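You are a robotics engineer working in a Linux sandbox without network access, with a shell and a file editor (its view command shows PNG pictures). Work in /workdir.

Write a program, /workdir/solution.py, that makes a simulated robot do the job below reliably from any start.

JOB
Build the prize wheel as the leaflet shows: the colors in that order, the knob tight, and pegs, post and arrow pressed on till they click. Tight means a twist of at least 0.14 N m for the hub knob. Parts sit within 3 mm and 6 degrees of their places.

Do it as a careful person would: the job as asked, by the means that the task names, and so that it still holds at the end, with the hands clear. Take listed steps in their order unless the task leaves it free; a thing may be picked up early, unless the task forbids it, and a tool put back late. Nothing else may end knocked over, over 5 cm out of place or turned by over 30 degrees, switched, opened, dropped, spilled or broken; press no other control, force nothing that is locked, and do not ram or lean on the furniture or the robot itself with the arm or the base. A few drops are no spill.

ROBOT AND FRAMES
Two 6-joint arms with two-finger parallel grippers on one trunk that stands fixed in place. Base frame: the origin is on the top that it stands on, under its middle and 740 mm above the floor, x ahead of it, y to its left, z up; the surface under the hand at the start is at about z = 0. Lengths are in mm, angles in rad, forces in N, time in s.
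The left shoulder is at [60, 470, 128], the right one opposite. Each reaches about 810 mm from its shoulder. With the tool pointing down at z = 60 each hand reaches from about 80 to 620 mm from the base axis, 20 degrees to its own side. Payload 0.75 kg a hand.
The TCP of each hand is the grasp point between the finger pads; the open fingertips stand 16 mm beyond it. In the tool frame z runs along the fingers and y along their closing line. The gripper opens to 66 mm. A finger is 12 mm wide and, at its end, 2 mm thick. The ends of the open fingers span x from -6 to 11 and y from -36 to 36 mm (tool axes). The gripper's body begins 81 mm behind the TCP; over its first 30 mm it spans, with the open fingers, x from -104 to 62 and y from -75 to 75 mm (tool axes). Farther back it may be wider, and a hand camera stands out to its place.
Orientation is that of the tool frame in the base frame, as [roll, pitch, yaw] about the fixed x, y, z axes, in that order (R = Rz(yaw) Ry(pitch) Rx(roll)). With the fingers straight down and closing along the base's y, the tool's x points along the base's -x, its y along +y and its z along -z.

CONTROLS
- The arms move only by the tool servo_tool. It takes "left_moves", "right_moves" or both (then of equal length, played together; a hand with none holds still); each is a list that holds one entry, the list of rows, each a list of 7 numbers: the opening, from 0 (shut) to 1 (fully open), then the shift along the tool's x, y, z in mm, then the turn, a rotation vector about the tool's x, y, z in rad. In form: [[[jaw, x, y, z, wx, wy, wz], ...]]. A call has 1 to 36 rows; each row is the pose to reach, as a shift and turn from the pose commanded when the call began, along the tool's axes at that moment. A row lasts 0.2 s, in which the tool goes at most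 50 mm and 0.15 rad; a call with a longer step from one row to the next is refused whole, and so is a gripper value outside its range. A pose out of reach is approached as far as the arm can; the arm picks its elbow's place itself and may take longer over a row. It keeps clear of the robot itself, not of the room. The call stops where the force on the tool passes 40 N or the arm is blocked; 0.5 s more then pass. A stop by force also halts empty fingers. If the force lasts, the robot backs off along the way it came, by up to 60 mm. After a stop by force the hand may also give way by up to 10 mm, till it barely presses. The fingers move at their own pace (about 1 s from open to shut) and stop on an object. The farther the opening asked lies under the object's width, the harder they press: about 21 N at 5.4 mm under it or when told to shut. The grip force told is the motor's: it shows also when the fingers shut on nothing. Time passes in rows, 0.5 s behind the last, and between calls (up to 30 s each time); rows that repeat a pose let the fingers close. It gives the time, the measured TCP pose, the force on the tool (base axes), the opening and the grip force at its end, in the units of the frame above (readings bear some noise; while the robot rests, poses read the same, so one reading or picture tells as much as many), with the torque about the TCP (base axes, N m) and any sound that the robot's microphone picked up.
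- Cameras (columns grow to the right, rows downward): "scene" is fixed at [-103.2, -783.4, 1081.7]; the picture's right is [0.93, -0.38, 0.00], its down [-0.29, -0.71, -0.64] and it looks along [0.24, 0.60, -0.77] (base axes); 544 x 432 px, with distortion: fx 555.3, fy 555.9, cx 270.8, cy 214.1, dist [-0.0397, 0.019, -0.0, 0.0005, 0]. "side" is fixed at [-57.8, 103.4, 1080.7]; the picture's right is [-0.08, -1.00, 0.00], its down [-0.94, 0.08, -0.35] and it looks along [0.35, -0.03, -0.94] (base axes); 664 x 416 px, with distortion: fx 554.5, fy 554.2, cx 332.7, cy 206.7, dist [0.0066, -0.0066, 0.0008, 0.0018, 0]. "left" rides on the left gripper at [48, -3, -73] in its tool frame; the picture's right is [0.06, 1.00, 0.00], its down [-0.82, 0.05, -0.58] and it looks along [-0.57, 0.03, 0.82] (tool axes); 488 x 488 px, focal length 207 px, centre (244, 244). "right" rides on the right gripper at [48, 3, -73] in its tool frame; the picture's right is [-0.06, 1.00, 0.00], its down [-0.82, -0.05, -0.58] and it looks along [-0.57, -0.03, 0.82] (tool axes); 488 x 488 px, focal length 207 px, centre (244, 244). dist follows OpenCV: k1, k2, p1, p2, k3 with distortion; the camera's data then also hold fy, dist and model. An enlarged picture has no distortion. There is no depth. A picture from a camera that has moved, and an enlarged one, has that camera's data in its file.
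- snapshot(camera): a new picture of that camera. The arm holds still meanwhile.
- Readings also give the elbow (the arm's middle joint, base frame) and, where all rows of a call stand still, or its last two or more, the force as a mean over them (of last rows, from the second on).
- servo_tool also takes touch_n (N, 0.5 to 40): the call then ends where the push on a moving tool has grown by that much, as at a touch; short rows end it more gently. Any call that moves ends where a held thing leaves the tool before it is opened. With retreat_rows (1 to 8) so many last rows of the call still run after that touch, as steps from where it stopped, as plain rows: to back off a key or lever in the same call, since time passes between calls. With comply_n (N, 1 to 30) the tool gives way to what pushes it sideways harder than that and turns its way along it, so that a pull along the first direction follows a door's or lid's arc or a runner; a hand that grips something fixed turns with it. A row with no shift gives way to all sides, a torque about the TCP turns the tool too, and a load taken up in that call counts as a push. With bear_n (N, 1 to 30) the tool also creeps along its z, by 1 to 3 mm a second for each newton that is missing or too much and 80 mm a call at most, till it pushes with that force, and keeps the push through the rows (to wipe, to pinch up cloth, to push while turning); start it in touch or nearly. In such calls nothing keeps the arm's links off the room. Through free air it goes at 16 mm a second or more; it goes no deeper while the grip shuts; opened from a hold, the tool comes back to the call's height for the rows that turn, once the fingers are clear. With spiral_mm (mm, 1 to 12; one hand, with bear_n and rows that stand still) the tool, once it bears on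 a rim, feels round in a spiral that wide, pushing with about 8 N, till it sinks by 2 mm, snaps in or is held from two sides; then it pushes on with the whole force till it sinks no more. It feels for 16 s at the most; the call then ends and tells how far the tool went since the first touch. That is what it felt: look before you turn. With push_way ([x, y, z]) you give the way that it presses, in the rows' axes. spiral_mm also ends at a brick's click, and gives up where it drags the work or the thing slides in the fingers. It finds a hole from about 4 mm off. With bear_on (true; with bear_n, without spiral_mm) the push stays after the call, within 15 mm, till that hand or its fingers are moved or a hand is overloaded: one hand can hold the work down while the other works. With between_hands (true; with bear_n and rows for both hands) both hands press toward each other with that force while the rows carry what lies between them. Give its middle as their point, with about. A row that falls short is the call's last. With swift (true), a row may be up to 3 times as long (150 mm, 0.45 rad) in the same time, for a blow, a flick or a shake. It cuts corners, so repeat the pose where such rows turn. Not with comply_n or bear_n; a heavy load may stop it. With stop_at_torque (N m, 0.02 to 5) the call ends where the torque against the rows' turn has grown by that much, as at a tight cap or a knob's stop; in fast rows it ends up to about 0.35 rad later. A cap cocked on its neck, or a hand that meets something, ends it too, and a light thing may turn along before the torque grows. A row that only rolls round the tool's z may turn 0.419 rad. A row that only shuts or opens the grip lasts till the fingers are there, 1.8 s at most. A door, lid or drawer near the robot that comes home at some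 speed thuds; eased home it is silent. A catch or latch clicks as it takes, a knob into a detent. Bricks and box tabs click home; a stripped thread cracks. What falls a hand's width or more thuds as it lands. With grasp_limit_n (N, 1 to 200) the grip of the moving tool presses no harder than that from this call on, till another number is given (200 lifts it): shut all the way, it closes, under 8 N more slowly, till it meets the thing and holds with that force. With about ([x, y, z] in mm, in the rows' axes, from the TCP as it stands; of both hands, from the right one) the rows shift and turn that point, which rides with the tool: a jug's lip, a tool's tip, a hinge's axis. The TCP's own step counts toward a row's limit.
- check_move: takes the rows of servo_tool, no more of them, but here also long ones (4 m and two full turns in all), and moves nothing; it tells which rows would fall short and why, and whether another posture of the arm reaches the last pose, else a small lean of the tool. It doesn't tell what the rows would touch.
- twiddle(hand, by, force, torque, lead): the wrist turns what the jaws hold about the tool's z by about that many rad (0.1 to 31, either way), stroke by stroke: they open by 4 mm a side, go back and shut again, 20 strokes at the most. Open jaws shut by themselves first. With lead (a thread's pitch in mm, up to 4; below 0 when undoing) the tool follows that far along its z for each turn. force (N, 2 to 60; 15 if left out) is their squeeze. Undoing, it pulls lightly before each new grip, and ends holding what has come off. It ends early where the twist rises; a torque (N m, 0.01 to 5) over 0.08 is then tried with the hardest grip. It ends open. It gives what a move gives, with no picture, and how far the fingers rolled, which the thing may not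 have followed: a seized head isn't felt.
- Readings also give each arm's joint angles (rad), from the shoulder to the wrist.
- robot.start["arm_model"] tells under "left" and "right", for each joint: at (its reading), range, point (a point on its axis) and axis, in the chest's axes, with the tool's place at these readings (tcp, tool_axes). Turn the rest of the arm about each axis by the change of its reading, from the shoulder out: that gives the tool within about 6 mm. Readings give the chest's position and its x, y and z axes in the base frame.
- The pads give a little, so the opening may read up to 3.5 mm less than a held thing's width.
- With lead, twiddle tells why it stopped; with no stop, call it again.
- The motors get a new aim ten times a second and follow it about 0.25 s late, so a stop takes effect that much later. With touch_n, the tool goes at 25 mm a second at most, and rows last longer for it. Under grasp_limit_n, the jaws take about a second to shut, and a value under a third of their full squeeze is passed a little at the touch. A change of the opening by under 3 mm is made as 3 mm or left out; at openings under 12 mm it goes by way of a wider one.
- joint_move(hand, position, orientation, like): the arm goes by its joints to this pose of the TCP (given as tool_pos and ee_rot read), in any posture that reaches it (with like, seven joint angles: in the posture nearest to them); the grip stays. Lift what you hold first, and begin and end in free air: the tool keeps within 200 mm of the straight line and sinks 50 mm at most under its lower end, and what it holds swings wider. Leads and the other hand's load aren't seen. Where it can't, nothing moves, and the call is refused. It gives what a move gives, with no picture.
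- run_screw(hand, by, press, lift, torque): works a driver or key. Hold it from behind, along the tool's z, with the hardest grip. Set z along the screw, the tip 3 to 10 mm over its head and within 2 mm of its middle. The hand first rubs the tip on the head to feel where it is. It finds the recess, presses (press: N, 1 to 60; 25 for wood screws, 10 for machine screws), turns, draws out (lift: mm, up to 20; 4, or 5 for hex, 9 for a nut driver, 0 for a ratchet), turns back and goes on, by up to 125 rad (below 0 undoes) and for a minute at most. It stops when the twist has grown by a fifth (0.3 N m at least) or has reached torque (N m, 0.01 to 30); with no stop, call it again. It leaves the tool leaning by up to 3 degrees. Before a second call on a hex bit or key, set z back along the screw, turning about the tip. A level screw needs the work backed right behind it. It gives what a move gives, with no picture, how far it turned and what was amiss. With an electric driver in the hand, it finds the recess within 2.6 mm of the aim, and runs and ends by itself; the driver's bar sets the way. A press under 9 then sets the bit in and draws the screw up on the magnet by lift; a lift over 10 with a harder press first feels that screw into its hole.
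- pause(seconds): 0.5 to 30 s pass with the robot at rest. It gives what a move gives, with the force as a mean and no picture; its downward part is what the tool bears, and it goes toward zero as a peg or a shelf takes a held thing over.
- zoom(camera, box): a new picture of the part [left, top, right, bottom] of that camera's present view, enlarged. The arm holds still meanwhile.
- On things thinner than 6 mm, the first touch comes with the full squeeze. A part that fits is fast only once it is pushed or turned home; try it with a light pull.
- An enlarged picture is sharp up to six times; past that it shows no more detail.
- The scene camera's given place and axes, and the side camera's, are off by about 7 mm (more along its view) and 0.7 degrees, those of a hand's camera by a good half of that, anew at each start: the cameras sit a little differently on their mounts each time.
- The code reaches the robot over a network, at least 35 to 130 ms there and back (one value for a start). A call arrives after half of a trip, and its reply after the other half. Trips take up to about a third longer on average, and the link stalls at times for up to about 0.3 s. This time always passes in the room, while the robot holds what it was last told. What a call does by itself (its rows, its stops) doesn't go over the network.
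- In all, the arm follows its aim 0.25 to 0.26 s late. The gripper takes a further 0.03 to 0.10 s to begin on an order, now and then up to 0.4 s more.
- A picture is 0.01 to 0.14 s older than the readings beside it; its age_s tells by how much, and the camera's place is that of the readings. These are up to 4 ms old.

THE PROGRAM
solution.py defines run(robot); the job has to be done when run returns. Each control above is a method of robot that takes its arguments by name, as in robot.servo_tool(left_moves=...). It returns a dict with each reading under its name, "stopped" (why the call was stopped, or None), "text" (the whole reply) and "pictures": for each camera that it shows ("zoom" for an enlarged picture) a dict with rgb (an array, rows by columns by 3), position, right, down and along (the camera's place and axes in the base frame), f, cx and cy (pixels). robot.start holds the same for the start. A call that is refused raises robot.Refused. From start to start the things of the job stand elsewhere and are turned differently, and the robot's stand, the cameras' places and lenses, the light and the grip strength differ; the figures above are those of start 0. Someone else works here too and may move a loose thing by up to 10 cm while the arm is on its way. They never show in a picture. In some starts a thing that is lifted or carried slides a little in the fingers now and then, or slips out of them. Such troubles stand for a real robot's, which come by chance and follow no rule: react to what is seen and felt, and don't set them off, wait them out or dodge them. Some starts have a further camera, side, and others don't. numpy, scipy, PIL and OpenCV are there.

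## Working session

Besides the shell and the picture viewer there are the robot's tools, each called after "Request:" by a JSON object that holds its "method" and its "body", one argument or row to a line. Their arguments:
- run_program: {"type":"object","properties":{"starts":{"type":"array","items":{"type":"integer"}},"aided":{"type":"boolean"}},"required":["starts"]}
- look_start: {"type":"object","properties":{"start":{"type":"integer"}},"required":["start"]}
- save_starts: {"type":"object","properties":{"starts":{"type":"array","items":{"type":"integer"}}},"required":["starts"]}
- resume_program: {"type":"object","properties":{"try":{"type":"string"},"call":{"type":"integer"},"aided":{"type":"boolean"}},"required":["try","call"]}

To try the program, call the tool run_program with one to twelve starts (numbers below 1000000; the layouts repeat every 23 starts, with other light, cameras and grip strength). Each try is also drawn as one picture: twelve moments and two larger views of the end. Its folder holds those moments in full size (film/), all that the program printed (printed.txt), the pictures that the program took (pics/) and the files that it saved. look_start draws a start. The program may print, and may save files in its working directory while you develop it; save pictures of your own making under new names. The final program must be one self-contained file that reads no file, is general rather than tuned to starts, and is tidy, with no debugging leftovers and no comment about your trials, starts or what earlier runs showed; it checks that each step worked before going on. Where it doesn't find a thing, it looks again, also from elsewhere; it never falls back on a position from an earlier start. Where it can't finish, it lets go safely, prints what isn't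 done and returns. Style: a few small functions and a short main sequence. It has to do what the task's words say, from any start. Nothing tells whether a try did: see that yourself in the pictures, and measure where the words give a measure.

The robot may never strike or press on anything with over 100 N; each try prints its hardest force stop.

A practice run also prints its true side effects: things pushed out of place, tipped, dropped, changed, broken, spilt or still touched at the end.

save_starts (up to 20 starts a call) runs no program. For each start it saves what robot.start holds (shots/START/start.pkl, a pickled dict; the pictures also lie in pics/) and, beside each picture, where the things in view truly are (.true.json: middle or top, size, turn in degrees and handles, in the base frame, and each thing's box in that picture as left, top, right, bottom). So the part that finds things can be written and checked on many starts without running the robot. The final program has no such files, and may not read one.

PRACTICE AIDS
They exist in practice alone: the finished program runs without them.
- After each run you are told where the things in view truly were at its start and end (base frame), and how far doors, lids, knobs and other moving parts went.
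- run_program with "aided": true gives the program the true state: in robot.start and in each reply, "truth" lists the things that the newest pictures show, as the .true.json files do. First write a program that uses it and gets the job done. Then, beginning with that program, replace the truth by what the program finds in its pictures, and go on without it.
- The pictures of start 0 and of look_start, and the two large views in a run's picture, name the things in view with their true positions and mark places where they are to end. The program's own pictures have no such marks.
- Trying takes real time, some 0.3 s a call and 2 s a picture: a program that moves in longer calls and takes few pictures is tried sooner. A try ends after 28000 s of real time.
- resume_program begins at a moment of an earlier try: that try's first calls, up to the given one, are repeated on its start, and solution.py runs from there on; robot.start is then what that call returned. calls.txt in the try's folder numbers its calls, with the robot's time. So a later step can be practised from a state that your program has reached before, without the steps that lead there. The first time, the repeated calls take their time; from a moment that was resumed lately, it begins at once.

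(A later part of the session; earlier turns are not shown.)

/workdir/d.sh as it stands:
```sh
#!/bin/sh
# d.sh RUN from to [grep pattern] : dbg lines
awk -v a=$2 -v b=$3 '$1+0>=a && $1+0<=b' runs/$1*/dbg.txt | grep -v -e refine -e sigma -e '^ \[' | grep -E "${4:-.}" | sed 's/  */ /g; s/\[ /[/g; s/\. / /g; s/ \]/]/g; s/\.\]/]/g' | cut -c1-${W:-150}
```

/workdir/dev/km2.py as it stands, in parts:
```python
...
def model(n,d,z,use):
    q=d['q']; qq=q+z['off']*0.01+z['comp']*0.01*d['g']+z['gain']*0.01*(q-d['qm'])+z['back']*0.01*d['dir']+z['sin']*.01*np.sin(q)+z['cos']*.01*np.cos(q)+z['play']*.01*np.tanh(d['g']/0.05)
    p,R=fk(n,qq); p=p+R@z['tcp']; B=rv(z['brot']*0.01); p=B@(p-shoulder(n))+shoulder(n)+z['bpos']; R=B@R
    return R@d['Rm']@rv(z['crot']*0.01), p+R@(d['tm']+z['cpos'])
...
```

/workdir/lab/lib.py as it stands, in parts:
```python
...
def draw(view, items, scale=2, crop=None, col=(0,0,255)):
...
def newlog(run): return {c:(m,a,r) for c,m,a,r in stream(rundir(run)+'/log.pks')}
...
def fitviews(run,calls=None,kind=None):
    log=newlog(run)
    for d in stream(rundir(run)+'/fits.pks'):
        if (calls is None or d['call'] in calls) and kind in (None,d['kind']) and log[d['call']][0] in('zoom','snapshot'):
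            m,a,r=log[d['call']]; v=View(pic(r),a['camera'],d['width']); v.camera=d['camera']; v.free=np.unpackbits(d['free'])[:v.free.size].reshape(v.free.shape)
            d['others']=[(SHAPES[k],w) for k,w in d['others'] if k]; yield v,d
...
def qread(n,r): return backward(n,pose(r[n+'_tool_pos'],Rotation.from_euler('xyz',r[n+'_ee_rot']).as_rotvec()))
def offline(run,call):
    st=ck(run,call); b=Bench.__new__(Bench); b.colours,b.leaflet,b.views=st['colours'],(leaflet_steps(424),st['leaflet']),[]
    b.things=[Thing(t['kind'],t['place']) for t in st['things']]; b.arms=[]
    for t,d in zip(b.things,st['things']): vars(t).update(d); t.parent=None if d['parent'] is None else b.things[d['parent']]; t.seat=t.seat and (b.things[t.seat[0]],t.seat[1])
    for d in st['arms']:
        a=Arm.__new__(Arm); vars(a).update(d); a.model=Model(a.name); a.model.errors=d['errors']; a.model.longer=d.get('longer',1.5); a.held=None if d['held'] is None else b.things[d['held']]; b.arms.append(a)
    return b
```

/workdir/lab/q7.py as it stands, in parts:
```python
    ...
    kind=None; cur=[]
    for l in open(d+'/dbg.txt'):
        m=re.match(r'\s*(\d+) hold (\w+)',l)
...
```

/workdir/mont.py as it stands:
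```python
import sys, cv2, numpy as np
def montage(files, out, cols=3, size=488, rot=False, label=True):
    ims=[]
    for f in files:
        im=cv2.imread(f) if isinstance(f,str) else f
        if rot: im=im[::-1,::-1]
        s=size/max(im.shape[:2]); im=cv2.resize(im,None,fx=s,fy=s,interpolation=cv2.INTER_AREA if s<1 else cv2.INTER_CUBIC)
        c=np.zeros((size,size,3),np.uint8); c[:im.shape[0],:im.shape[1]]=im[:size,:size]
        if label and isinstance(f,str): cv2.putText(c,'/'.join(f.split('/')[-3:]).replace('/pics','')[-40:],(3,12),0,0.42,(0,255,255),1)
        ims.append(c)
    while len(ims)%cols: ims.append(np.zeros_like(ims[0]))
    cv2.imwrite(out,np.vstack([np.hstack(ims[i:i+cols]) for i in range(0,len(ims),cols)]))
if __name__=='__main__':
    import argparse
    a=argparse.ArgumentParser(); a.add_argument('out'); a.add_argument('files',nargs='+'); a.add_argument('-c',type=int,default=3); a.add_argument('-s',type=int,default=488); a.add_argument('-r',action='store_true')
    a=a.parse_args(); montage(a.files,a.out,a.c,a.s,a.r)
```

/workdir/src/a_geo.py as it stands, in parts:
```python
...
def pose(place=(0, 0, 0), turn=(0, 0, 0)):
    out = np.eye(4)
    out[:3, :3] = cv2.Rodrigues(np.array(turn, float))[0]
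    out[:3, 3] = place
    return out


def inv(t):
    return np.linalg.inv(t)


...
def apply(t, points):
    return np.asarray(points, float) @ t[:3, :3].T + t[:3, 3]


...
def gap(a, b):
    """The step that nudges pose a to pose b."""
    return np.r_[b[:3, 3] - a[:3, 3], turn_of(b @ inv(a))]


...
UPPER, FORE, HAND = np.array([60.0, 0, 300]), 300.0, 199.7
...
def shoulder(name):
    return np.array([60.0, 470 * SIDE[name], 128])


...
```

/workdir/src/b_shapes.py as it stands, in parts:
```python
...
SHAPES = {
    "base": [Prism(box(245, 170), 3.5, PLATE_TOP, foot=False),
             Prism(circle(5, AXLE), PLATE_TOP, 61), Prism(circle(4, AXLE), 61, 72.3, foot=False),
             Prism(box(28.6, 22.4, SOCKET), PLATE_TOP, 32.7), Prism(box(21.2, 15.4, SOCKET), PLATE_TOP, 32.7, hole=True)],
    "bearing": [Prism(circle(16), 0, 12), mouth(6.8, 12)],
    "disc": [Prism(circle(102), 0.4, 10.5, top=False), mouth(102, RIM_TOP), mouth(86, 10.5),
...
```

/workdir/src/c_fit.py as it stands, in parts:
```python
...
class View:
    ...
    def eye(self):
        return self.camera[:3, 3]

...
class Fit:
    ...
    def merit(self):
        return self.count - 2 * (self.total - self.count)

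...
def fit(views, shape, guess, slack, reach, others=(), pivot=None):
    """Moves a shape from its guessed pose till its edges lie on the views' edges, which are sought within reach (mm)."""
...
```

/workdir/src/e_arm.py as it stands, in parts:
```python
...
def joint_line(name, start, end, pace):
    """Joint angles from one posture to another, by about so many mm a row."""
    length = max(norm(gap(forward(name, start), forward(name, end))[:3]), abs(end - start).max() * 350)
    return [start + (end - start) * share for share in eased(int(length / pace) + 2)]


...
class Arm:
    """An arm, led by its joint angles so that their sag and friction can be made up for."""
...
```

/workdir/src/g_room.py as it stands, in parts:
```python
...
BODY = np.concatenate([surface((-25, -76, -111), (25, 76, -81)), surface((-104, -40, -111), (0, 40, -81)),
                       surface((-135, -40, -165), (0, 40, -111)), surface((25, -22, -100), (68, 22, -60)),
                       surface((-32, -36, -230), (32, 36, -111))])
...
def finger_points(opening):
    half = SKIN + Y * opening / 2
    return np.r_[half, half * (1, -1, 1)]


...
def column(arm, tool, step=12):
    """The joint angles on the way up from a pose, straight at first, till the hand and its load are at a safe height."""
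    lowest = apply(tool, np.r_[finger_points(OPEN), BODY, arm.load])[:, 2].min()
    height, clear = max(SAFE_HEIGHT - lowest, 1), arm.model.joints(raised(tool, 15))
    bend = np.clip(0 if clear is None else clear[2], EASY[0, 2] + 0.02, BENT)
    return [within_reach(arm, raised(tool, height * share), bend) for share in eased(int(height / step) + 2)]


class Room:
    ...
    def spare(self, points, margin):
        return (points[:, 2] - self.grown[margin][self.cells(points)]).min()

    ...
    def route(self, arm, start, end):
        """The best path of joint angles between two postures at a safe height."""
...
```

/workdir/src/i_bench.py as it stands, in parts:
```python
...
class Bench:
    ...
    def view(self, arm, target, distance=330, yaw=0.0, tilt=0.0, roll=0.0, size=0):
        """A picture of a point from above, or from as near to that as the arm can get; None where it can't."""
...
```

```bash
cd /workdir/lab && cat > r1.py <<'E'
from lib import *
b=offline('042_start32',789)
log=newlog('042_start32')
arm=b.arms[0]; peg=arm.held; arm.held=None
print(peg.middle)
arm.q=arm.goal=qread('left',log[848][2]); arm.width=66
room=b.room()
def show(q):
    tool=arm.model.tool(q)
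    elbow = apply(pose(shoulder(arm.name), Z * q[0]) @ pose(turn=Y * q[1]), UPPER)
    body = np.r_[apply(tool, BODY), np.linspace(apply(tool, -Z * HAND), elbow, 12) - Z * 35]
    print(q,tool[:3,3],room.spare(body,7).round(),room.spare(body,0).round(),room.spare(body,18).round(),room.spare(apply(tool,finger_points(66)),0).round())
def travel(self,arm,tool):
    up, end = column(arm, arm.model.tool(arm.goal)), column(arm, tool)[-1]
    show(up[-1]); show(end)
    try: room.route(arm,up[-1],end); print('ok')
    except Trouble as t:
        print(t)
        for q in joint_line(arm.name,up[-1],end,30): show(q)
Bench.travel=travel
Arm.look=lambda *a:None
for yaw in (0,1.4,-1.4):
    b.view(arm,(105,0,0),300,yaw)
E
python3 r1.py
```

```text
[101.782  17.781   6.617]
[-1.468  0.413  1.258 -0.014  1.479  0.013] [106.214  -1.355 147.778] 79.0 79.0 -671.0 105.0
[-1.466  0.454  0.932 -0.008  1.761  0.008] [108.716  -8.384 225.4  ] 156.0 156.0 -594.0 187.0
ok
[-1.468  0.413  1.258 -0.014  1.479  0.013] [106.214  -1.355 147.778] 79.0 79.0 -671.0 105.0
[-1.453  0.408  1.007 -0.008  1.732 -1.378] [113.894   2.237 225.4  ] 215.0 215.0 135.0 209.0
no free way for the left arm
[-1.467  0.413  1.25  -0.013  1.488 -0.032] [106.493  -1.548 150.277] -668.0 82.0 -668.0 108.0
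[-1.467  0.413  1.24  -0.013  1.498 -0.088] [106.84   -1.76  153.416] -665.0 85.0 -665.0 111.0
[-1.466  0.412  1.228 -0.013  1.51  -0.155] [107.246  -1.969 157.118] -661.0 88.0 -662.0 114.0
[-1.465  0.412  1.215 -0.013  1.523 -0.229] [107.699  -2.151 161.302] -657.0 93.0 -657.0 118.0
[-1.464  0.412  1.2   -0.012  1.538 -0.311] [108.19   -2.284 165.89 ] -653.0 97.0 -653.0 123.0
[-1.463  0.412  1.184 -0.012  1.554 -0.399] [108.707  -2.35  170.801] 102.0 102.0 -648.0 133.0
[-1.462  0.411  1.167 -0.012  1.571 -0.491] [109.242  -2.335 175.954] 107.0 187.0 -643.0 143.0
[-1.461  0.411  1.15  -0.011  1.588 -0.586] [109.784  -2.229 181.267] 171.0 192.0 112.0 153.0
[-1.46   0.411  1.133 -0.011  1.606 -0.683] [110.324  -2.027 186.66 ] 177.0 234.0 97.0 169.0
[-1.459  0.41   1.115 -0.01   1.623 -0.779] [110.854  -1.73  192.05 ] 182.0 182.0 102.0 176.0
[-1.458  0.41   1.098 -0.01   1.641 -0.874] [111.366  -1.345 197.356] 187.0 187.0 107.0 181.0
[-1.457  0.41   1.081 -0.01   1.657 -0.966] [111.851  -0.883 202.496] 113.0 193.0 113.0 186.0
[-1.456  0.409  1.065 -0.009  1.673 -1.054] [112.305  -0.363 207.39 ] 117.0 197.0 117.0 191.0
[-1.455  0.409  1.051 -0.009  1.688 -1.136] [112.72    0.194 211.958] 122.0 202.0 122.0 196.0
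[-1.454  0.409  1.037 -0.009  1.702 -1.211] [113.091   0.762 216.121] 126.0 206.0 126.0 200.0
[-1.454  0.408  1.025 -0.008  1.714 -1.277] [113.413   1.312 219.8  ] 130.0 210.0 130.0 204.0
[-1.453  0.408  1.015 -0.008  1.724 -1.333] [113.682   1.814 222.919] 213.0 213.0 133.0 207.0
[-1.453  0.408  1.007 -0.008  1.732 -1.378] [113.894   2.237 225.4  ] 215.0 215.0 135.0 209.0
[-1.468  0.413  1.258 -0.014  1.479  0.013] [106.214  -1.355 147.778] 79.0 79.0 -671.0 105.0
[-1.139  0.411  1.105 -0.403  1.692  1.701] [182.339  18.086 211.074] 188.0 188.0 179.0 193.0
ok
```

```bash
cd /workdir && W=220 ./d.sh 042_start46 1135 1230 | head -60; cat lab/show.py
```

```text
1138 examine post 191 0.87 [-0.97 0.32 -0.22 -0 0 -0.11]
1141 examine post 194 0.92 [-0.08 0.12 0.04 -0 0 0.01]
1146 hover 4 2.73 [-0.44 0.33 0.18]
1147 sink [0.57 -0.18 0.14]
1148 grip 18.8 28.8
1150 hold post 127 0.76 [5.39 0.24 8.49 0.01 0.19 -0.03] 18.8 SLID
1153 hold post 133 0.74 [0.69 -0.4 -0.53 0.01 0.02 -0] 18.8 
1154 locate base 63 1.0 [0.81 0.97 -0.13 0 -0 0]
1156 hold post 139 0.79 [0.07 0.3 0.48 -0.01 0 -0] 18.8 
1157 locate base 114 1.0 [-0.03 0.07 -0.09 0 -0 0]
1173 TROUBLE the left hand does not get to its place
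1173 CHECKPOINT trouble cpu 396
1178 hold post 140 0.8 [-0.21 -0.04 0.09 0 0 -0.01] 18.8 
1197 locate disc 1748 0.93 [-0.12 -0.1 0.09 -0 -0 0.01]
1197 locate base 455 0.96 [0.18 -0.04 -0.55 -0 -0 0]
1197 locate disc 1746 0.93 [-0.16 0.03 0.09 -0 -0 -0]
1200 examine post 64 0.4 [6.52 -0.23 -0.09 -0 -0 -0.02]
1202 found again? post [450 420] [431.75 419.24 6.89] 0.72
1204 examine post 138 0.91 [55.55 -2.21 -1.01 0 -0 -3.11]
1206 examine post 155 0.92 [0.57 -0.06 0.27 0 -0 -0]
1206 drag post left 0.04 [9.59 -29.09 0] [0 0 -1]
1213 examine post 152 0.9 [0.72 5.33 0.39 -0 0 0]
1213 drag post left 0.04 [29.28 9.82 0] [0 0 -1]
1220 examine post 152 0.86 [-0.51 -3.2 0.16 0 0 -0.01]
1220 drag post left 0.04 [-14.49 -27.14 0] [0 0 -1]
1227 examine post 136 0.81 [1.13 2.81 -0.14 0 -0 0.01]
1227 drag post left 0.04 [13.87 27.53 0] [0 0 -1]
"""show.py run call call ... : pictures with the fitted edges"""
from lib import *
run=sys.argv[1]; calls=[int(c) for c in sys.argv[2:] if c.isdigit()]; log=newlog(run); F={}
if os.path.exists(rundir(run)+'/fits.pks'):
    for v,d in fitviews(run,calls): F.setdefault(d['call'],[]).append((v,d))
ims=[]
for c in calls:
    if c in F and '-n' not in sys.argv:
        v=F[c][0][0]; im=draw(v,[(SHAPES[d['kind']],d['pose'],d['others']) for _,d in F[c]],1.0 if len(calls)>4 else 1.5); m=cv2.resize(v.free,im.shape[1::-1])==0; im[m]=im[m]*0.7+np.array([60,0,0])
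    else: im=np.ascontiguousarray(pic(log[c][2])['rgb'][...,::-1])
    cv2.putText(im,str(c),(4,16),0,0.6,(0,255,255),2); ims.append(im)
n=len(ims); montage(ims,'/workdir/tmp/a.png',min(n,3) if n!=4 else 2,488 if n>4 or n==3 else 600)
```

```bash
cd /workdir/lab && cat > r2.py <<'E'
from lib import *
log=newlog('042_start46')
for c in range(1136,1182):
    m,a,r=log[c]
    if 'left_tool_pos' in r and m in('servo_tool','joint_move'): print(c,m,r['left_tool_pos'],qread('left',r).round(3),r['left_gripper_width'],r['left_force'])
    else: print(c,m)
E
python3 r2.py; python3 show.py 042_start46 1141 1150 1153 1156 1157 1178
```

```text
1136 servo_tool [281.2, 426.6, 242.2] [-0.189 -0.431  1.948 -0.005  1.641 -0.191] 26.4 [3.4, -0.7, 2.1]
1137 servo_tool [186.4, 384.7, 127.1] [-0.204 -0.353  2.374 -0.294  1.563 -0.58 ] 66.1 [2.5, 0.7, 5.1]
1138 zoom
1139 servo_tool [186.0, 384.0, 126.3] [-0.21  -0.352  2.375 -0.294  1.56  -0.583] 26.1 [0.5, 1.3, 3.3]
1140 servo_tool [186.1, 384.0, 86.7] [-0.246 -0.253  2.441 -0.271  1.413 -0.471] 26.1 [0.3, -0.7, 5.9]
1141 zoom
1142 servo_tool [186.4, 384.6, 48.5] [-0.237 -0.145  2.502 -0.285  1.254 -0.425] 26.1 [1.8, 0.2, 7.5]
1143 servo_tool [186.8, 384.3, 48.2] [-0.237 -0.145  2.503 -0.286  1.251 -0.425] 26.1 [-0.6, -0.6, -2.2]
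1144 servo_tool [187.1, 384.0, 48.3] [-0.238 -0.145  2.502 -0.287  1.251 -0.426] 26.1 [-2.4, -0.1, 0.5]
1145 servo_tool [188.8, 384.3, 47.4] [-0.237 -0.146  2.503 -0.285  1.24  -0.432] 26.1 [-1.4, 1.3, -0.7]
1146 servo_tool [188.3, 383.8, 47.7] [-0.237 -0.144  2.501 -0.288  1.245 -0.427] 26.1 [-1.5, -1.2, -3.3]
1147 servo_tool [186.9, 384.3, 45.2] [-0.239 -0.125  2.5   -0.285  1.246 -0.431] 26.1 [-3.7, 1.7, 2.0]
1148 servo_tool [186.9, 384.3, 45.2] [-0.239 -0.125  2.5   -0.285  1.246 -0.431] 18.8 [-2.8, 1.6, 3.7]
1149 servo_tool [184.7, 385.2, 154.4] [-0.24  -0.375  2.295 -0.269  1.684 -0.557] 18.8 [1.5, 1.3, -8.0]
1150 zoom
1151 servo_tool [350.0, 174.0, 180.5] [-0.828  0.277  1.367  0.067  1.622  0.993] 18.8 [-10.4, 12.6, -5.2]
1152 servo_tool [306.8, -38.4, 154.3] [-1.219  0.717  0.753  0.286  1.56   2.053] 18.8 [-9.3, 27.3, -7.2]
1153 zoom
1154 zoom
1155 servo_tool [310.7, -36.7, 92.4] [-1.21   0.714  0.965  0.29   1.354  1.972] 18.8 [2.8, -8.2, 10.1]
1156 zoom
1157 zoom
1158 servo_tool [313.7, -36.9, 91.3] [-1.213  0.715  0.973  0.316  1.34   1.956] 18.8 [6.3, -9.7, 14.4]
1159 servo_tool [314.7, -37.0, 90.8] [-1.213  0.716  0.973  0.319  1.338  1.956] 18.8 [-3.4, 16.0, 7.2]
1160 servo_tool [313.5, -37.0, 90.8] [-1.212  0.714  0.975  0.309  1.337  1.954] 18.8 [8.7, -16.1, 10.9]
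1161 servo_tool [310.4, -36.6, 91.0] [-1.212  0.712  0.975  0.294  1.344  1.956] 18.8 [4.6, -6.1, 9.5]
1162 servo_tool [309.1, -36.6, 91.1] [-1.211  0.712  0.973  0.284  1.349  1.956] 18.8 [0.2, 7.5, 7.1]
1163 servo_tool [308.6, -36.5, 91.1] [-1.21   0.711  0.974  0.281  1.349  1.957] 18.8 [0.5, 6.8, 6.2]
1164 servo_tool [308.5, -36.6, 91.0] [-1.211  0.711  0.975  0.281  1.348  1.952] 18.8 [7.1, -14.3, 14.0]
1165 servo_tool [308.6, -37.0, 91.0] [-1.21   0.71   0.975  0.28   1.345  1.954] 18.8 [6.3, -11.3, 14.3]
1166 servo_tool [308.6, -37.3, 90.9] [-1.21   0.71   0.976  0.279  1.343  1.954] 18.8 [0.6, 0.7, 8.6]
1167 servo_tool [308.5, -37.4, 90.9] [-1.21   0.71   0.975  0.279  1.343  1.954] 18.8 [2.6, 1.3, 8.6]
1168 servo_tool [308.4, -37.5, 90.8] [-1.211  0.71   0.978  0.281  1.341  1.955] 18.8 [1.7, 0.8, 9.6]
1169 servo_tool [308.4, -37.5, 90.8] [-1.211  0.71   0.978  0.281  1.341  1.955] 18.8 [4.8, -9.3, 13.4]
1170 servo_tool [308.4, -37.6, 90.8] [-1.211  0.71   0.977  0.281  1.341  1.955] 18.8 [-0.3, 4.0, 7.7]
1171 servo_tool [308.4, -37.7, 90.8] [-1.211  0.71   0.976  0.281  1.341  1.955] 18.8 [0.0, 2.3, 8.8]
1172 servo_tool [308.3, -37.8, 90.9] [-1.212  0.711  0.975  0.284  1.343  1.954] 18.8 [2.4, -2.8, 8.5]
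1173 servo_tool [308.5, -37.6, 91.0] [-1.213  0.71   0.978  0.285  1.341  1.955] 18.8 [1.6, -1.7, 8.6]
1174 joint_move [308.5, -38.2, 91.0] [-1.213  0.711  0.976  0.285  1.339  1.955] 18.8 [4.5, -12.6, 2.4]
1175 servo_tool [307.3, -38.2, 153.7] [-1.214  0.705  0.777  0.277  1.538  2.013] 18.8 [-9.3, 25.2, -8.5]
1176 servo_tool [467.6, 269.0, 149.5] [-0.48   0.584  1.007  0.052  1.861  0.598] 18.8 [16.9, -9.5, 0.9]
1177 servo_tool [455.6, 414.7, 161.6] [-0.112  0.517  1.137 -0.06   2.013 -0.121] 18.8 [22.4, -3.3, 0.5]
1178 zoom
1179 servo_tool [454.5, 414.9, 64.6] [-0.125  0.466  1.502 -0.028  1.514 -0.106] 18.8 [7.6, -2.3, 15.6]
1180 servo_tool [456.6, 414.2, 63.5] [-0.125  0.465  1.505 -0.03   1.498 -0.106] 18.8 [4.3, -0.9, 23.2]
1181 servo_tool [456.7, 414.4, 63.9] [-0.125  0.465  1.504 -0.028  1.5   -0.106] 31.0 [-6.8, 0.7, -1.6]
```

View /workdir/tmp/a.png

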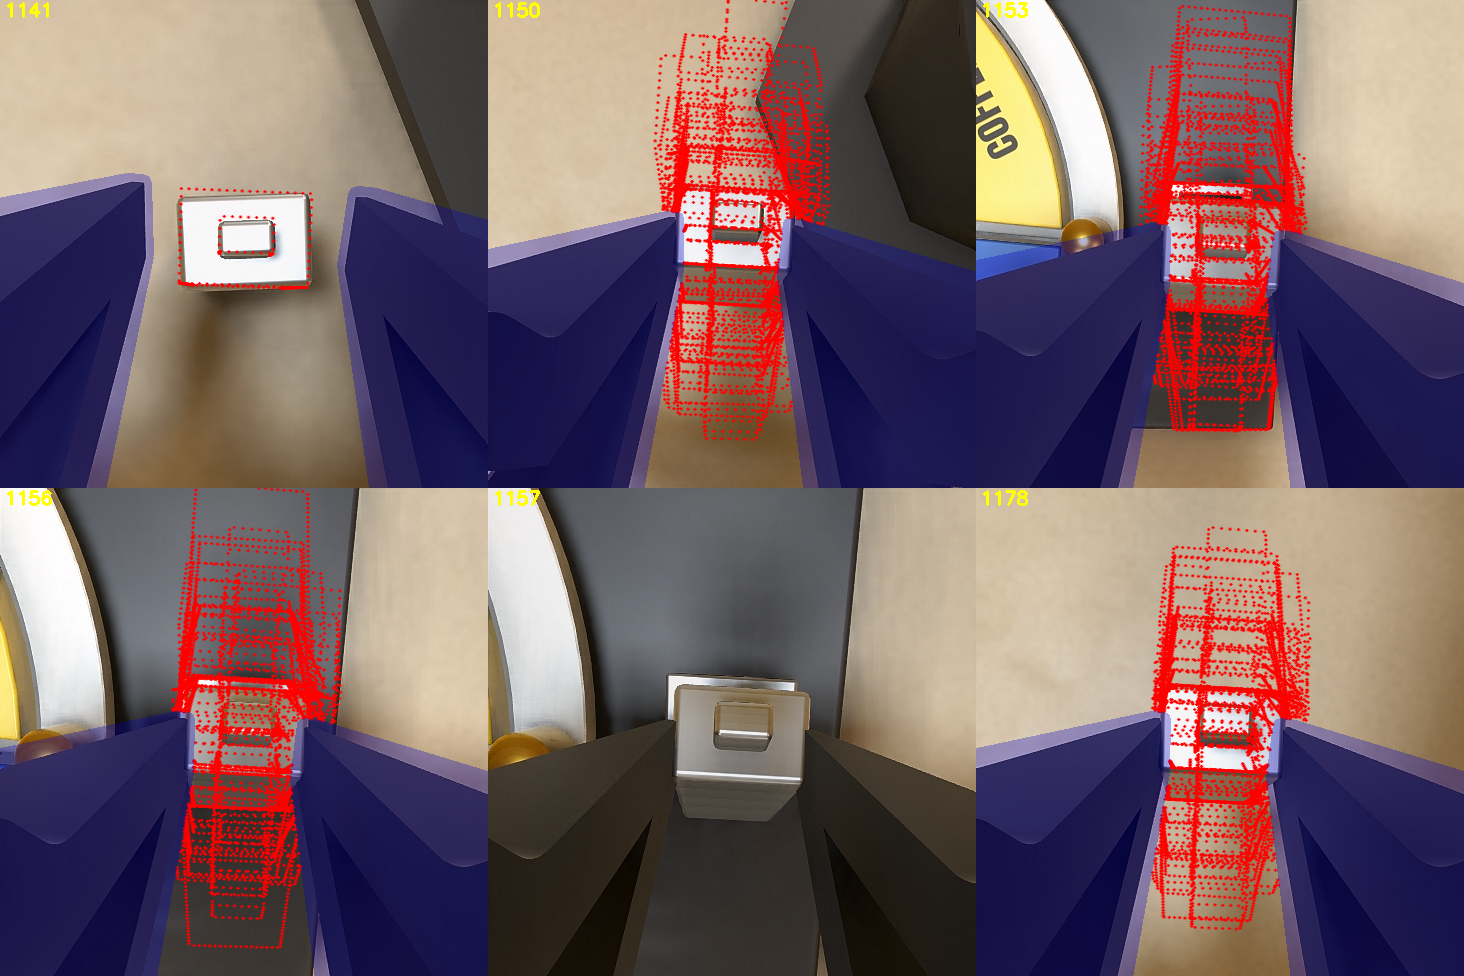

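```bash
cd /workdir/lab && cat > r3.py <<'E'
from lib import *
run='042_start46'
log=newlog(run)
ims=[]
for c in (1150,1156,1178):
    F=list(fitviews(run,[c],'post'))
    res=[]
    for v,d in F:
        r=fit([v],SHAPES['post'],d['pose'],d['slack'],2.0,d['others'],d['pivot']); res.append((r.merit(),r,v,d))
    res.sort(key=lambda x:-x[0])
    for m,r,v,d in res[:6]: print(c,round(m,1),r.count,round(r.share,2),gap(np.eye(4),inv(d['pivot'])@r.pose))
    m,r,v,d=res[0]
    ims.append(draw(v,[(SHAPES['post'],r.pose)],3,crop=60))
montage(ims,'/workdir/tmp/a.png',3,500)
for c in range(1158,1174):
    m,a,r=log[c]; print(c,np.round(a['left_moves'][0][-1],3))
E
python3 r3.py; cat ../src/c_fit.py | sed -n 60,170p
```

```text
1150 45 127 0.76 [-8.797 -0.06  35.395  2.08   2.025  0.335]
1150 37 97 0.76 [-23.449  -0.251  37.733   1.899   1.894   0.568]
1150 37 97 0.76 [-23.449  -0.251  37.733   1.899   1.894   0.568]
1150 -2 74 0.66 [-11.11   -0.587  31.917   1.97    1.984   0.46 ]
1150 -8 44 0.63 [-13.718  -0.479  21.873   1.953   1.959   0.489]
1150 -16 96 0.63 [-4.857 -0.735 25.122  2.079  2.144  0.271]
1156 88 146 0.83 [-9.87  -0.301 37.674  2.058  2.059  0.332]
1156 52 100 0.81 [-21.133  -0.291  33.821   1.894   1.892   0.576]
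1156 47 95 0.8 [-14.998  -0.732  38.164   1.961   1.986   0.471]
1156 30 136 0.72 [-6.225 -0.115 26.482  2.061  2.06   0.328]
1156 28 84 0.75 [-13.115  -0.219  34.248   1.961   1.982   0.464]
1156 27 45 0.83 [-14.616  -0.76   43.596   2.012   2.015   0.403]
1178 129 131 0.99 [-25.471  -1.077  43.366   1.898   1.902   0.585]
1178 124 126 0.99 [-24.785  -1.141  42.67    1.897   1.914   0.581]
1178 71 139 0.8 [-9.242 -0.362 36.614  2.062  2.051  0.336]
1178 71 139 0.8 [-9.272 -0.373 36.704  2.063  2.05   0.337]
1178 71 139 0.8 [-9.272 -0.373 36.704  2.063  2.05   0.337]
1178 43 133 0.75 [-9.003 -0.705 37.938  2.082  2.079  0.309]
1158 [ 0.    -5.065  1.412  6.182  0.011  0.015  0.002]
1159 [ 0.    -0.655 -0.066  5.227  0.008 -0.006  0.002]
1160 [  0.      0.264   0.224 -11.451  -0.018  -0.01   -0.01 ]
1161 [ 0.    -3.264  0.244 -0.027 -0.001 -0.016 -0.003]
1162 [ 0.    -0.995  1.342 -0.007 -0.007 -0.005 -0.002]
1163 [ 0.    -0.088  0.627 -0.001 -0.003 -0.    -0.   ]
1164 [ 0.     0.274  0.682 -0.001 -0.003  0.001 -0.   ]
1165 [ 0.     1.063  0.282 -0.003 -0.001  0.005  0.001]
1166 [ 0.     0.327  0.213 -0.    -0.001  0.002  0.   ]
1167 [ 0.     0.285 -0.115 -0.     0.001  0.001  0.   ]
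1168 [ 0.     0.362 -0.145 -0.     0.001  0.002  0.   ]
1169 [ 0.     0.39  -0.157 -0.     0.001  0.002  0.   ]
1170 [ 0.     0.39  -0.157 -0.     0.001  0.002  0.   ]
1171 [ 0.     0.407 -0.164 -0.     0.001  0.002  0.001]
1172 [ 0.     0.091 -1.002 -0.003  0.005  0.     0.001]
1173 [ 0.     0.359 -0.335 -0.001  0.002  0.002  0.001]
        line = pixels[:, None] + normals[:, None] * steps[:, None]
        along = normals[:, None, ::-1] * [1, -1]
        profile = sum(self.sample(self.smooth, line + along * k) for k in (-2.4, -1.2, 0, 1.2, 2.4)) / 5
        slope = norm(profile[:, 2:] - profile[:, :-2])
        peaks = np.where((slope[:, 1:-1] >= slope[:, :-2]) & (slope[:, 1:-1] > slope[:, 2:]), slope[:, 1:-1], 0)
        best, rows = np.argsort(-peaks, 1)[:, :3], np.arange(len(pixels))[:, None]
        before, top, after = (slope[rows, best + k] for k in range(3))
        return steps[best + 2] + 0.25 * (before - after) / np.minimum(before - 2 * top + after, -1e-6), peaks[rows, best]


def visible_edges(view, shape, where, others=()):
    """Points on the edges of a shape that the view shows, and their directions, in the shape's frame."""
    eye = apply(inv(where), view.eye)
    step = max(0.7, 5 * norm(eye) / view.focal)
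    points, ways = (np.concatenate(a) for a in zip(*(prism.edges(eye, step) for prism in shape)))
    seen = view.sees(apply(where, points))
    for solid, place in [(shape, where), *others]:
        back = inv(place)
        for prism in solid:
            if prism.hides and seen.any():
                seen[seen] = ~prism.blocks(apply(back, view.eye), apply(back @ where, points[seen]))
    return points[seen], ways[seen]


class Fit:
    """A fitted pose, the information on it, and the number and share of edge points that support it."""

    def __init__(self, where, info, count, total):
        self.pose, self.info, self.count, self.total, self.share = where, info, count, total, count / max(total, 1)

    def merit(self):
        return self.count - 2 * (self.total - self.count)

    def tempered(self, expected, prior, worth):
        """The pose, counted as worth so many edge points, weighed against an expected one; None if the two clash."""
        info, step = self.info * worth / max(self.count, 1), gap(expected, self.pose)
        kept = np.linalg.solve(info + prior, info @ step)
        return nudge(expected, kept) if kept @ prior @ step < 20 else None


def belief(guess, slack, pivot):
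    """The information on a guessed pose that may be off by slack: standard deviations of a nudge, or of a step in a pivot's frame."""
    lever = np.eye(6)
    if pivot is not None:
        lever[:3, 3:] = np.cross(np.eye(3), pivot[:3, 3] - guess[:3, 3]).T
        lever = np.kron(np.eye(2), pivot[:3, :3].T) @ lever
    return lever.T @ np.diag(1 / np.square(slack)) @ lever


def fit(views, shape, guess, slack, reach, others=(), pivot=None):
    """Moves a shape from its guessed pose till its edges lie on the views' edges, which are sought within reach (mm)."""
    where, prior = guess, belief(guess, slack, pivot)
    info, count, total = np.zeros((6, 6)), 0, 0
    for shrink in (1, 0.6, 0.35, 0.2, 0.1, 0):
        found = []
        for view in views:
            points, ways = visible_edges(view, shape, where, others)
            if len(points):
                scale = view.focal / np.median(norm(apply(where, points) - view.eye))
                width = max(2.0, max(shrink * reach, 0.7) * scale)
                pixels = view.pixel(apply(where, points))
                normals = (view.pixel(apply(where, points + ways * 0.1)) - pixels)[:, ::-1] * [1, -1]
                normals /= norm(normals)[:, None] + 1e-9
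                found.append((view, points, pixels, normals, width, *view.edges_near(pixels, normals, width)))
        for _ in range(4):
            info, pull, count, total = np.zeros((6, 6)), np.zeros(6), 0, 0
            for view, points, pixels, normals, width, offsets, strengths in found:
                world = apply(where, points)
                local = apply(inv(view.camera), world)
                misses = offsets - ((view.pixel(world) - pixels) * normals).sum(1)[:, None]
                weights = np.clip(strengths / 6 - 0.3, 0, 1) * np.sqrt(strengths / (strengths[:, :1] + 1e-6))
                weights = weights / (1 + (misses / max(0.7, width / 3)) ** 2) ** 2
                pick = np.arange(len(points)), weights.argmax(1)
                slope = np.c_[normals, -(normals * local[:, :2]).sum(1) / local[:, 2]] * view.focal / local[:, 2:]
                slope = slope @ view.camera[:3, :3].T
                jacobian = np.c_[slope, np.cross(world - where[:3, 3], slope)]
                weight = weights[pick] / max(0.7, width / 3) ** 2
                info += jacobian.T @ (jacobian * weight[:, None])
                pull += jacobian.T @ (weight * misses[pick])
                count += ((abs(misses) < 0.6 * width) & (strengths > 3)).any(1).sum()
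                total += len(points)
            where = nudge(where, np.linalg.solve(info + prior, pull + prior @ gap(where, guess)))
    return Fit(where, info, count, total)


def best_spin(views, solids, others, period):
    """The turn of the first solid about its z, with the other solids riding on it, that lays their edges best on the views'."""
    angles, hub = np.arange(-period / 2, period / 2, 0.004), solids[0][1]
    turns, scores = np.array([hub @ flat(0, 0, angle) @ inv(hub) for angle in angles]), np.zeros(len(angles))
    for view, solid in itertools.product(views, solids):
        points, ways = visible_edges(view, *solid, [other for other in solids + others if other is not solid])
        if len(points):
            pixels, ahead = (view.pixel(np.array([apply(where, p) for where in turns @ solid[1]])) for p in (points, points + ways))
            across = (ahead - pixels)[..., ::-1] * [1, -1]
            across *= np.maximum(0.4, 1 / (norm(across)[..., None] + 1e-9))
            slopes = norm(view.sample(view.smooth, pixels + across) - view.sample(view.smooth, pixels - across))
            scores += (slopes / (slopes + 12)).sum(1)
    return turns[ndimage.gaussian_filter1d(scores, 1).argmax()]


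def fit_part(views, kind, guess, slack, reach, others=(), pivot=None, riders=()):
    """Fits a part. A nearly round one is fitted by its round edges, spun into place with the riders on it, then fitted whole."""
    def carried(where):
        return [(solid, where @ place) for solid, place in riders]

    shape = SHAPES[kind]
    if kind in ROUND_PARTS:
        outline, period = ROUND_PARTS[kind]
        guess, reach = fit(views, outline, guess, slack, reach, [*others, *carried(guess)], pivot).pose, 1.2
        guess = best_spin(views, [(shape, guess), *carried(guess)], list(others), period) @ guess
    return fit(views, shape, guess, slack, reach, [*others, *carried(guess)], pivot)
```

View /workdir/tmp/a.png

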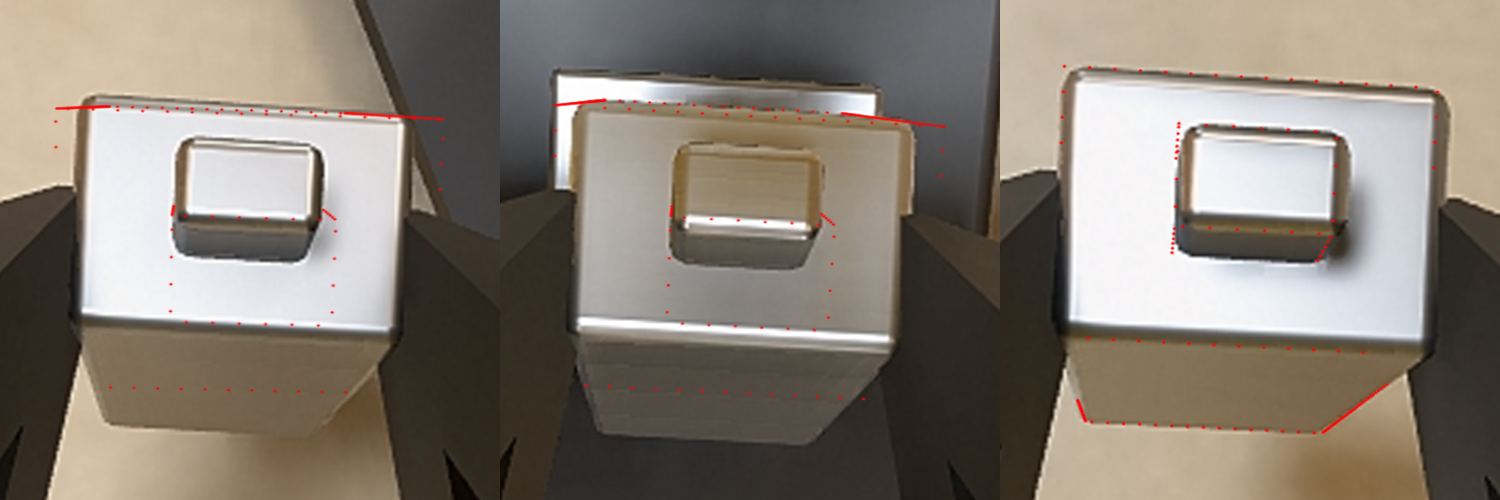

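```bash
cd /workdir && for f in runs/03[3-9]* runs/04*; do grep -H -E 'SLID|left the tool' $f/dbg.txt 2>/dev/null | grep -v TROUBLE | sed 's/runs\///; s/\/dbg.txt//; s/  */ /g' | cut -c1-130; done; echo; cat runs/04*/dbg.txt | grep ' hold ' | awk '{k=$3; s=$5; if ($3~/red|blue|green|yellow|purple|orange/){k=$4; s=$6}; n[k]++; if (s<0.87) m[k]++} END{for(k in n) print k,n[k],m[k]}'
```

```text
036_start4: 922 TEXT servo_tool heard: snap / stopped in row 4 (right hand): the held thing left the tool; the commanded pose is n
037_start0:1060 hold arrow 198 0.9 [-3.99 -0. -1.25 0. -0.66 0. ] 15.6 SLID
037_start8: 888 TEXT servo_tool stopped in row 11 (right hand): the held thing left the tool; the commanded pose is now the measur
038_start28: 848 hold peg 105 0.82 [ 2.42 1.39 -2. -0.01 0.34 0.02] 11.0 SLID
038_start28: 884 hold peg 106 0.88 [-1.93 -0.59 -4.72 -0.01 -0.08 0.06] 11.0 SLID
038_start28: 905 TEXT servo_tool stopped in row 4 (right hand): the held thing left the tool; the commanded pose is now the measur
038_start28: 991 hold peg 82 0.98 [-6.7 0.31 -2.7 0. 0.1 -0.04] 11.2 SLID
038_start28:1014 hold peg 71 0.92 [-1.52 0.5 -6.34 0. -0.04 0. ] 11.0 SLID
038_start33: 365 hold disc 413 0.97 [ 1.17 -0.07 6.1 0. 0.01 -0.01] 29.6 SLID
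038_start33: 598 TEXT servo_tool stopped in row 11 (right hand): the held thing left the tool; the commanded pose is now the measu
038_start33: 636 TEXT servo_tool stopped in row 13 (right hand): the held thing left the tool; the commanded pose is now the measu
038_start33: 728 TEXT servo_tool stopped in row 7 (right hand): the held thing left the tool; the commanded pose is now the measur
038_start33:1085 hold peg 52 1.0 [ 5.36 -0.03 -16.42 0. -0.81 0. ] 11.5 SLID
038_start33:1877 hold arrow 174 0.77 [-2.44 0.95 -6.85 -0.01 -0.84 -0.02] 15.5 SLID
038_start33:1884 hold arrow 124 0.72 [ 2.25 0.11 6.65 0. 0.83 -0.01] 15.5 SLID
041_start25: 510 hold blue wedge 133 1.0 [ 5.31 0.41 0.75 0. -0.03 -0.04] 49.5 SLID
041_start25: 634 hold purple wedge 132 0.99 [ 6.26 -0.18 0.29 -0.01 -0.04 -0.02] 49.8 SLID
041_start27: 545 TEXT servo_tool stopped in row 11 (right hand): the held thing left the tool; the commanded pose is now the measu
041_start27: 691 hold yellow wedge 180 0.96 [-7.61 0.02 0.02 0.01 0.03 0.03] 49.8 SLID
041_start27: 718 hold blue wedge 167 0.88 [-4.75 0.5 2.87 0.01 -0.08 -0. ] 50.2 SLID
041_start34: 713 hold peg 63 1.0 [-7.37 -0.62 9.88 0. -0.3 -0.02] 11.6 SLID
041_start34: 752 hold peg 41 1.0 [-8.69 -0.05 1.75 0.01 -0.2 -0. ] 11.6 SLID
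041_start34:1049 hold peg 61 0.8 [ -4.69 -0.03 -11.56 -0. 0.67 0. ] 11.6 SLID
041_start34:1249 TEXT servo_tool stopped in row 4 (left hand): the held thing left the tool; the commanded pose is now the measure
042_start30: 663 hold peg 14 0.29 [-10.55 0.07 8.75 -0. -0.8 -0.01] 11.7 SLID
042_start30: 831 hold peg 17 0.46 [-13.68 0.1 6.75 0. -0.79 -0. ] 11.7 SLID
042_start30: 864 hold peg 74 0.95 [-8.4 0.5 10.77 0.01 -1.01 0.03] 11.4 SLID
042_start31: 336 hold purple wedge 188 1.0 [-3.83 -0.08 0.3 0.01 0.01 -0. ] 50.1 SLID
042_start31: 559 hold orange wedge 184 0.94 [ 3.05 -0.47 2.27 -0.01 -0.07 0. ] 49.9 SLID
042_start31: 922 hold peg 75 1.0 [ 1.84 -0.15 0.89 -0. 0. -0. ] 11.5 SLID
042_start31: 983 hold post 132 0.99 [-0.76 -0.1 6.22 0. -0.01 0.01] 12.8 SLID
042_start32: 240 TEXT servo_tool stopped in row 12 (left hand): the held thing left the tool; the commanded pose is now the measur
042_start32: 690 hold red wedge 182 1.0 [-5.38 -0.06 -2.93 0. -0.5 0.01] 50.0 SLID
042_start32: 788 TEXT servo_tool stopped in row 12 (left hand): the held thing left the tool; the commanded pose is now the measur
042_start46: 421 hold green wedge 189 0.99 [ 5.62 0.46 1.79 0. -0.05 -0.01] 49.9 SLID
042_start46: 820 TEXT servo_tool stopped in row 7 (right hand): the held thing left the tool; the commanded pose is now the measur
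042_start46: 883 hold peg 55 1.0 [ 6.05 0.55 13.78 -0. 0.64 0.01] 11.6 SLID
042_start46:1150 hold post 127 0.76 [ 5.39 0.24 8.49 0.01 0.19 -0.03] 18.8 SLID
042_start51: 692 hold peg 113 0.86 [ 2.89 1.03 -0.62 -0.01 0.29 0.02] 12.2 SLID
042_start51: 721 hold peg 7 0.13 [-11.92 -0.36 9.42 0. -0.79 0. ] 11.0 SLID
042_start51: 883 hold peg 114 0.88 [ 5.97 -0.09 -6.88 0.01 0.3 -0.03] 11.8 SLID
042_start51: 886 hold peg 128 0.95 [ 0.4 0.16 3.52 0. 0.07 -0.03] 11.8 SLID
042_start51: 916 hold peg 57 0.98 [-14.5 -0.18 13.25 0. -0.8 -0. ] 11.8 SLID
042_start51: 968 hold peg 126 0.95 [ 3.84 0.33 -0.78 0. 0.3 -0.01] 11.8 SLID
042_start51: 996 hold peg 59 0.94 [-9.52 0.15 4.74 0. -0.28 -0.01] 11.8 SLID
042_start57: 575 hold peg 16 0.46 [-13.78 0.05 6.19 0. -0.8 0.01] 11.6 SLID
042_start57: 898 hold peg 109 0.89 [-2.04 -0.68 2.1 -0. 0.23 -0. ] 11.6 SLID
042_start57: 901 hold peg 112 0.83 [ 6.98 0.03 -2.52 -0. 0.05 0.01] 11.6 SLID
042_start57: 925 hold peg 58 0.94 [-12.9 -0.97 10.62 -0. -0.36 -0.02] 11.6 SLID
042_start57:1013 TEXT servo_tool stopped in row 3 (right hand): the held thing left the tool; the commanded pose is now the measur

arrow 31 5
wedge 258 
bearing 36 
knob 42 
peg 313 7
disc 40 8
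post 31 4
```

```bash
cd /workdir && cat lab/q7.py; python3 lab/q7.py 042_start30 042_start31 042_start32 042_start46 042_start49 042_start51 042_start56 042_start57 | cut -c1-200
```

```text
import re,sys,glob
rows=[]
for run in sys.argv[1:]:
  for d in sorted(glob.glob('/workdir/runs/%s*'%run)):
    kind=None; cur=[]
    for l in open(d+'/dbg.txt'):
        m=re.match(r'\s*(\d+) hold (\w+)',l)
        if m: kind=m.group(2)
        m=re.match(r'\s*(\d+)\s+push (\d+) \[(.*?)\]',l)
        if m:
            v=[float(x) for x in m.group(3).split()]; cur.append((int(m.group(1)),int(m.group(2)),v)); continue
        if cur and ('RETRY' in l or 'CHECKPOINT' in l or 'TROUBLE' in l):
            rows.append((kind,'RETRY' not in l and 'TROUBLE' not in l,d.split('/')[-1],cur)); cur=[]
for k in ('peg','post','arrow'):
    for ok in (True,False):
        print(k,ok)
        for r in rows:
            if r[0]==k and r[1]==ok: print('  ',r[2][-7:],r[3][0][0],'xy %.1f %.1f -> %.1f %.1f |'%(*r[3][0][2][:2],*r[3][1][2][:2]),' '.join('%.1f'%c[2][2] for c in r[3]))
peg True
   start30 713 xy 0.3 -0.3 -> -0.1 -1.0 | 6.2 3.5 2.0 -2.5
   start30 764 xy 0.5 -0.6 -> 0.9 -1.5 | 8.1 5.6 3.2 1.2 -2.7
   start30 951 xy 0.3 -0.2 -> 0.1 0.5 | 6.9 3.6 2.1 -2.5
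   start30 982 xy 0.7 0.3 -> 0.7 0.9 | 7.6 3.7 2.4 -2.3
   start30 1014 xy 0.2 0.4 -> 0.2 1.1 | 7.9 5.8 2.7 1.6 0.4 -0.3 -7.2
   start30 1082 xy -0.0 0.2 -> -0.2 -0.2 | 6.7 4.2 1.9 -2.8
   start31 748 xy 1.0 0.9 -> 0.7 1.8 | 8.7 8.2 5.5 2.4 1.9 -2.0
   start31 785 xy 0.1 -0.1 -> -0.0 -0.7 | 6.0 2.9 1.5 -2.7
   start31 841 xy -0.1 -0.4 -> -0.1 -0.4 | 8.0 7.9 7.8 -1.9
   start31 897 xy 1.1 -0.3 -> 1.2 -0.3 | 7.2 5.2 1.7 -3.8
   start31 935 xy 1.0 -0.2 -> 1.1 -0.2 | 5.7 4.0 2.4 -1.6
   start31 966 xy 1.1 0.1 -> 0.5 -0.4 | 5.5 2.6 0.9 -3.0
   start32 766 xy 0.0 0.0 -> 0.1 1.1 | 8.6 8.2 7.7 2.6 2.1 1.9 1.2 -3.8
   start46 722 xy 0.8 0.7 -> 0.7 1.2 | 6.1 2.8 0.8 -3.1
   start46 770 xy 0.4 0.3 -> 0.2 -0.1 | 4.5 3.1 1.4 -2.8
   start46 799 xy 0.4 -0.4 -> 0.6 -0.5 | 7.3 5.2 2.0 -2.5
   start46 930 xy 0.1 0.4 -> -0.0 0.6 | 6.5 5.5 2.6 -0.2 -3.4
   start46 1072 xy 0.3 0.1 -> 0.4 0.4 | 6.4 2.9 1.3 -3.0
   start46 1119 xy -0.6 0.1 -> -0.8 0.1 | 5.4 3.0 2.0 -1.8
   start49 668 xy -0.2 -1.3 -> -0.4 -1.6 | 6.1 3.1 1.7 -2.4
   start49 700 xy 0.8 0.5 -> 0.9 0.8 | 4.5 1.8 0.5 -0.7 -2.4 -7.2
   start49 732 xy 0.2 -2.3 -> 0.1 -2.6 | 6.2 3.8 2.0 -2.6
   start49 763 xy 1.0 -0.4 -> 0.8 -0.9 | 7.3 5.2 2.0 -0.2 -3.8
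   start49 822 xy 0.7 0.0 -> 0.6 -0.4 | 6.2 2.5 1.1 -3.5
   start49 856 xy 0.2 0.2 -> 0.3 0.4 | 6.7 4.4 1.9 -2.7
   start51 771 xy 0.3 0.4 -> 0.4 0.7 | 6.7 4.7 2.7 0.5 -3.4
   start51 809 xy 0.9 0.9 -> 0.9 1.3 | 6.6 4.7 2.3 -2.0
   start51 842 xy 0.6 -0.3 -> 1.3 -0.5 | 7.1 4.9 1.9 -2.7
   start51 1044 xy -0.3 -0.0 -> -0.3 -0.1 | 7.1 5.2 3.2 -2.4
   start51 1073 xy 0.5 -0.1 -> 0.3 0.0 | 6.7 5.1 2.8 1.6 -2.4
   start51 1120 xy 0.3 -0.8 -> 0.1 -1.1 | 5.2 2.4 1.0 -3.1
   start56 829 xy 0.6 -0.5 -> 0.9 -0.5 | 7.3 4.5 2.2 -0.1 -3.6
   start56 882 xy 0.9 -1.0 -> 1.0 -1.1 | 4.9 2.9 0.9 -3.5
   start56 933 xy 0.6 0.2 -> 0.4 0.7 | 6.4 3.1 1.4 -3.0
   start56 984 xy 0.5 1.1 -> 0.6 1.7 | 7.3 5.4 2.9 1.6 -2.4
   start56 1019 xy 0.1 -0.6 -> 0.0 -0.3 | 9.6 8.2 7.9 1.9 -2.3
   start56 1051 xy 0.2 -0.3 -> 0.0 -0.6 | 7.9 7.5 7.5 1.9 0.7 -2.6
   start57 647 xy -0.8 -0.0 -> -0.5 -0.6 | 6.9 4.3 2.6 -1.6
   start57 707 xy 1.2 -0.9 -> 1.3 -1.5 | 7.0 3.5 2.2 -2.0
   start57 806 xy 0.0 -0.1 -> 0.4 0.6 | 8.1 5.0 3.1 -1.6
   start57 854 xy 0.2 -0.2 -> 0.1 0.2 | 8.2 7.1 5.8 -0.2 -0.8 -1.0 -2.5 -4.7
   start57 978 xy -0.0 0.8 -> -0.3 1.0 | 5.4 2.4 0.3 -3.3
   start57 1088 xy -0.3 0.6 -> -1.2 0.7 | 5.8 3.1 1.3 -3.2
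peg False
   start30 649 xy 0.5 0.4 -> 0.4 -0.0 | 8.3 8.1 7.0 -2.3 -4.9
   start30 817 xy -0.1 0.0 -> -0.3 -0.4 | 8.4 8.1 7.7 1.9 -1.5 -7.8
   start30 875 xy 0.8 0.5 -> 1.7 0.1 | 8.1 7.2 2.9 1.6 -0.5 -2.7 -3.5
   start46 872 xy -0.3 0.7 -> -0.3 0.7 | 5.2 4.7 3.7 0.6 -0.3 -0.6 -1.4
   start46 981 xy 0.3 -0.0 -> -0.3 -0.4 | 8.1 7.7 7.5 7.0
   start46 1013 xy -0.3 1.2 -> -0.1 1.3 | 6.1 4.4 2.9 2.5 2.1 1.8 1.6
   start46 1104 xy -1.1 -1.0 -> -1.0 -1.0 | 8.5 8.4 8.4 8.0
   start51 706 xy 0.6 1.4 -> 0.6 0.9 | 5.0 3.4 3.5 2.8 1.4 -0.2 -4.6
   start51 901 xy -0.4 -0.3 -> -0.5 0.7 | 6.4 6.2 6.0 -0.9 -1.9 -2.0 -3.9
   start51 982 xy -0.4 0.9 -> -0.5 2.3 | 5.3 5.1 5.0 4.7 3.4 2.9 -5.2
   start57 565 xy 0.1 -1.2 -> 0.1 -1.3 | 7.3 7.2 7.0 1.1 -6.9
   start57 892 xy 0.5 0.4 -> 0.6 0.5 | 8.6 8.5 8.3 6.7
   start57 913 xy -1.3 -0.7 -> -1.4 -0.7 | 1.5 1.0 0.6 -2.4 -3.7
   start57 1008 xy 0.9 -0.0 -> 1.2 -0.2 | 8.4 8.2 8.1 2.8
post True
   start30 1115 xy 1.6 -1.4 -> 1.6 -1.3 | 14.6 14.5 14.5 1.5 0.9 0.7 -0.6
   start31 1004 xy -1.1 -1.9 -> -1.1 -1.9 | 14.6 14.4 14.5 2.1 1.5 0.5
   start49 891 xy 1.0 0.8 -> 1.1 0.9 | 13.7 10.8 8.5 3.6 1.3 1.2 0.5
   start51 1153 xy 1.2 -1.1 -> 1.3 -0.9 | 15.0 15.0 15.0 1.8 1.6 0.3
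   start56 1084 xy -0.2 -0.5 -> -0.1 -0.4 | 14.4 14.5 14.4 3.9 3.5 1.8 0.5
   start57 1137 xy -0.3 -0.3 -> -0.0 -0.3 | 10.8 7.6 2.8 1.1 0.9 -0.0
post False
arrow True
   start30 1148 xy 1.0 -0.5 -> 1.0 -0.6 | 10.5 10.5 10.4 3.8 3.1 2.1
   start31 1039 xy 0.5 -0.2 -> 0.6 -0.1 | 3.0 2.5 2.4 2.2 1.4
   start49 948 xy 0.2 -0.6 -> 0.3 -0.5 | 9.4 9.4 9.2 3.4 1.8
   start51 1241 xy -1.0 0.4 -> -1.0 0.4 | 9.8 9.7 9.7 3.5 3.1 2.0
   start56 1151 xy -0.3 -0.0 -> -0.4 -0.1 | 9.0 8.7 8.5 3.3 2.5 1.3
   start57 1176 xy -0.6 0.7 -> -0.6 0.7 | 9.7 9.7 9.7 1.5
arrow False
```

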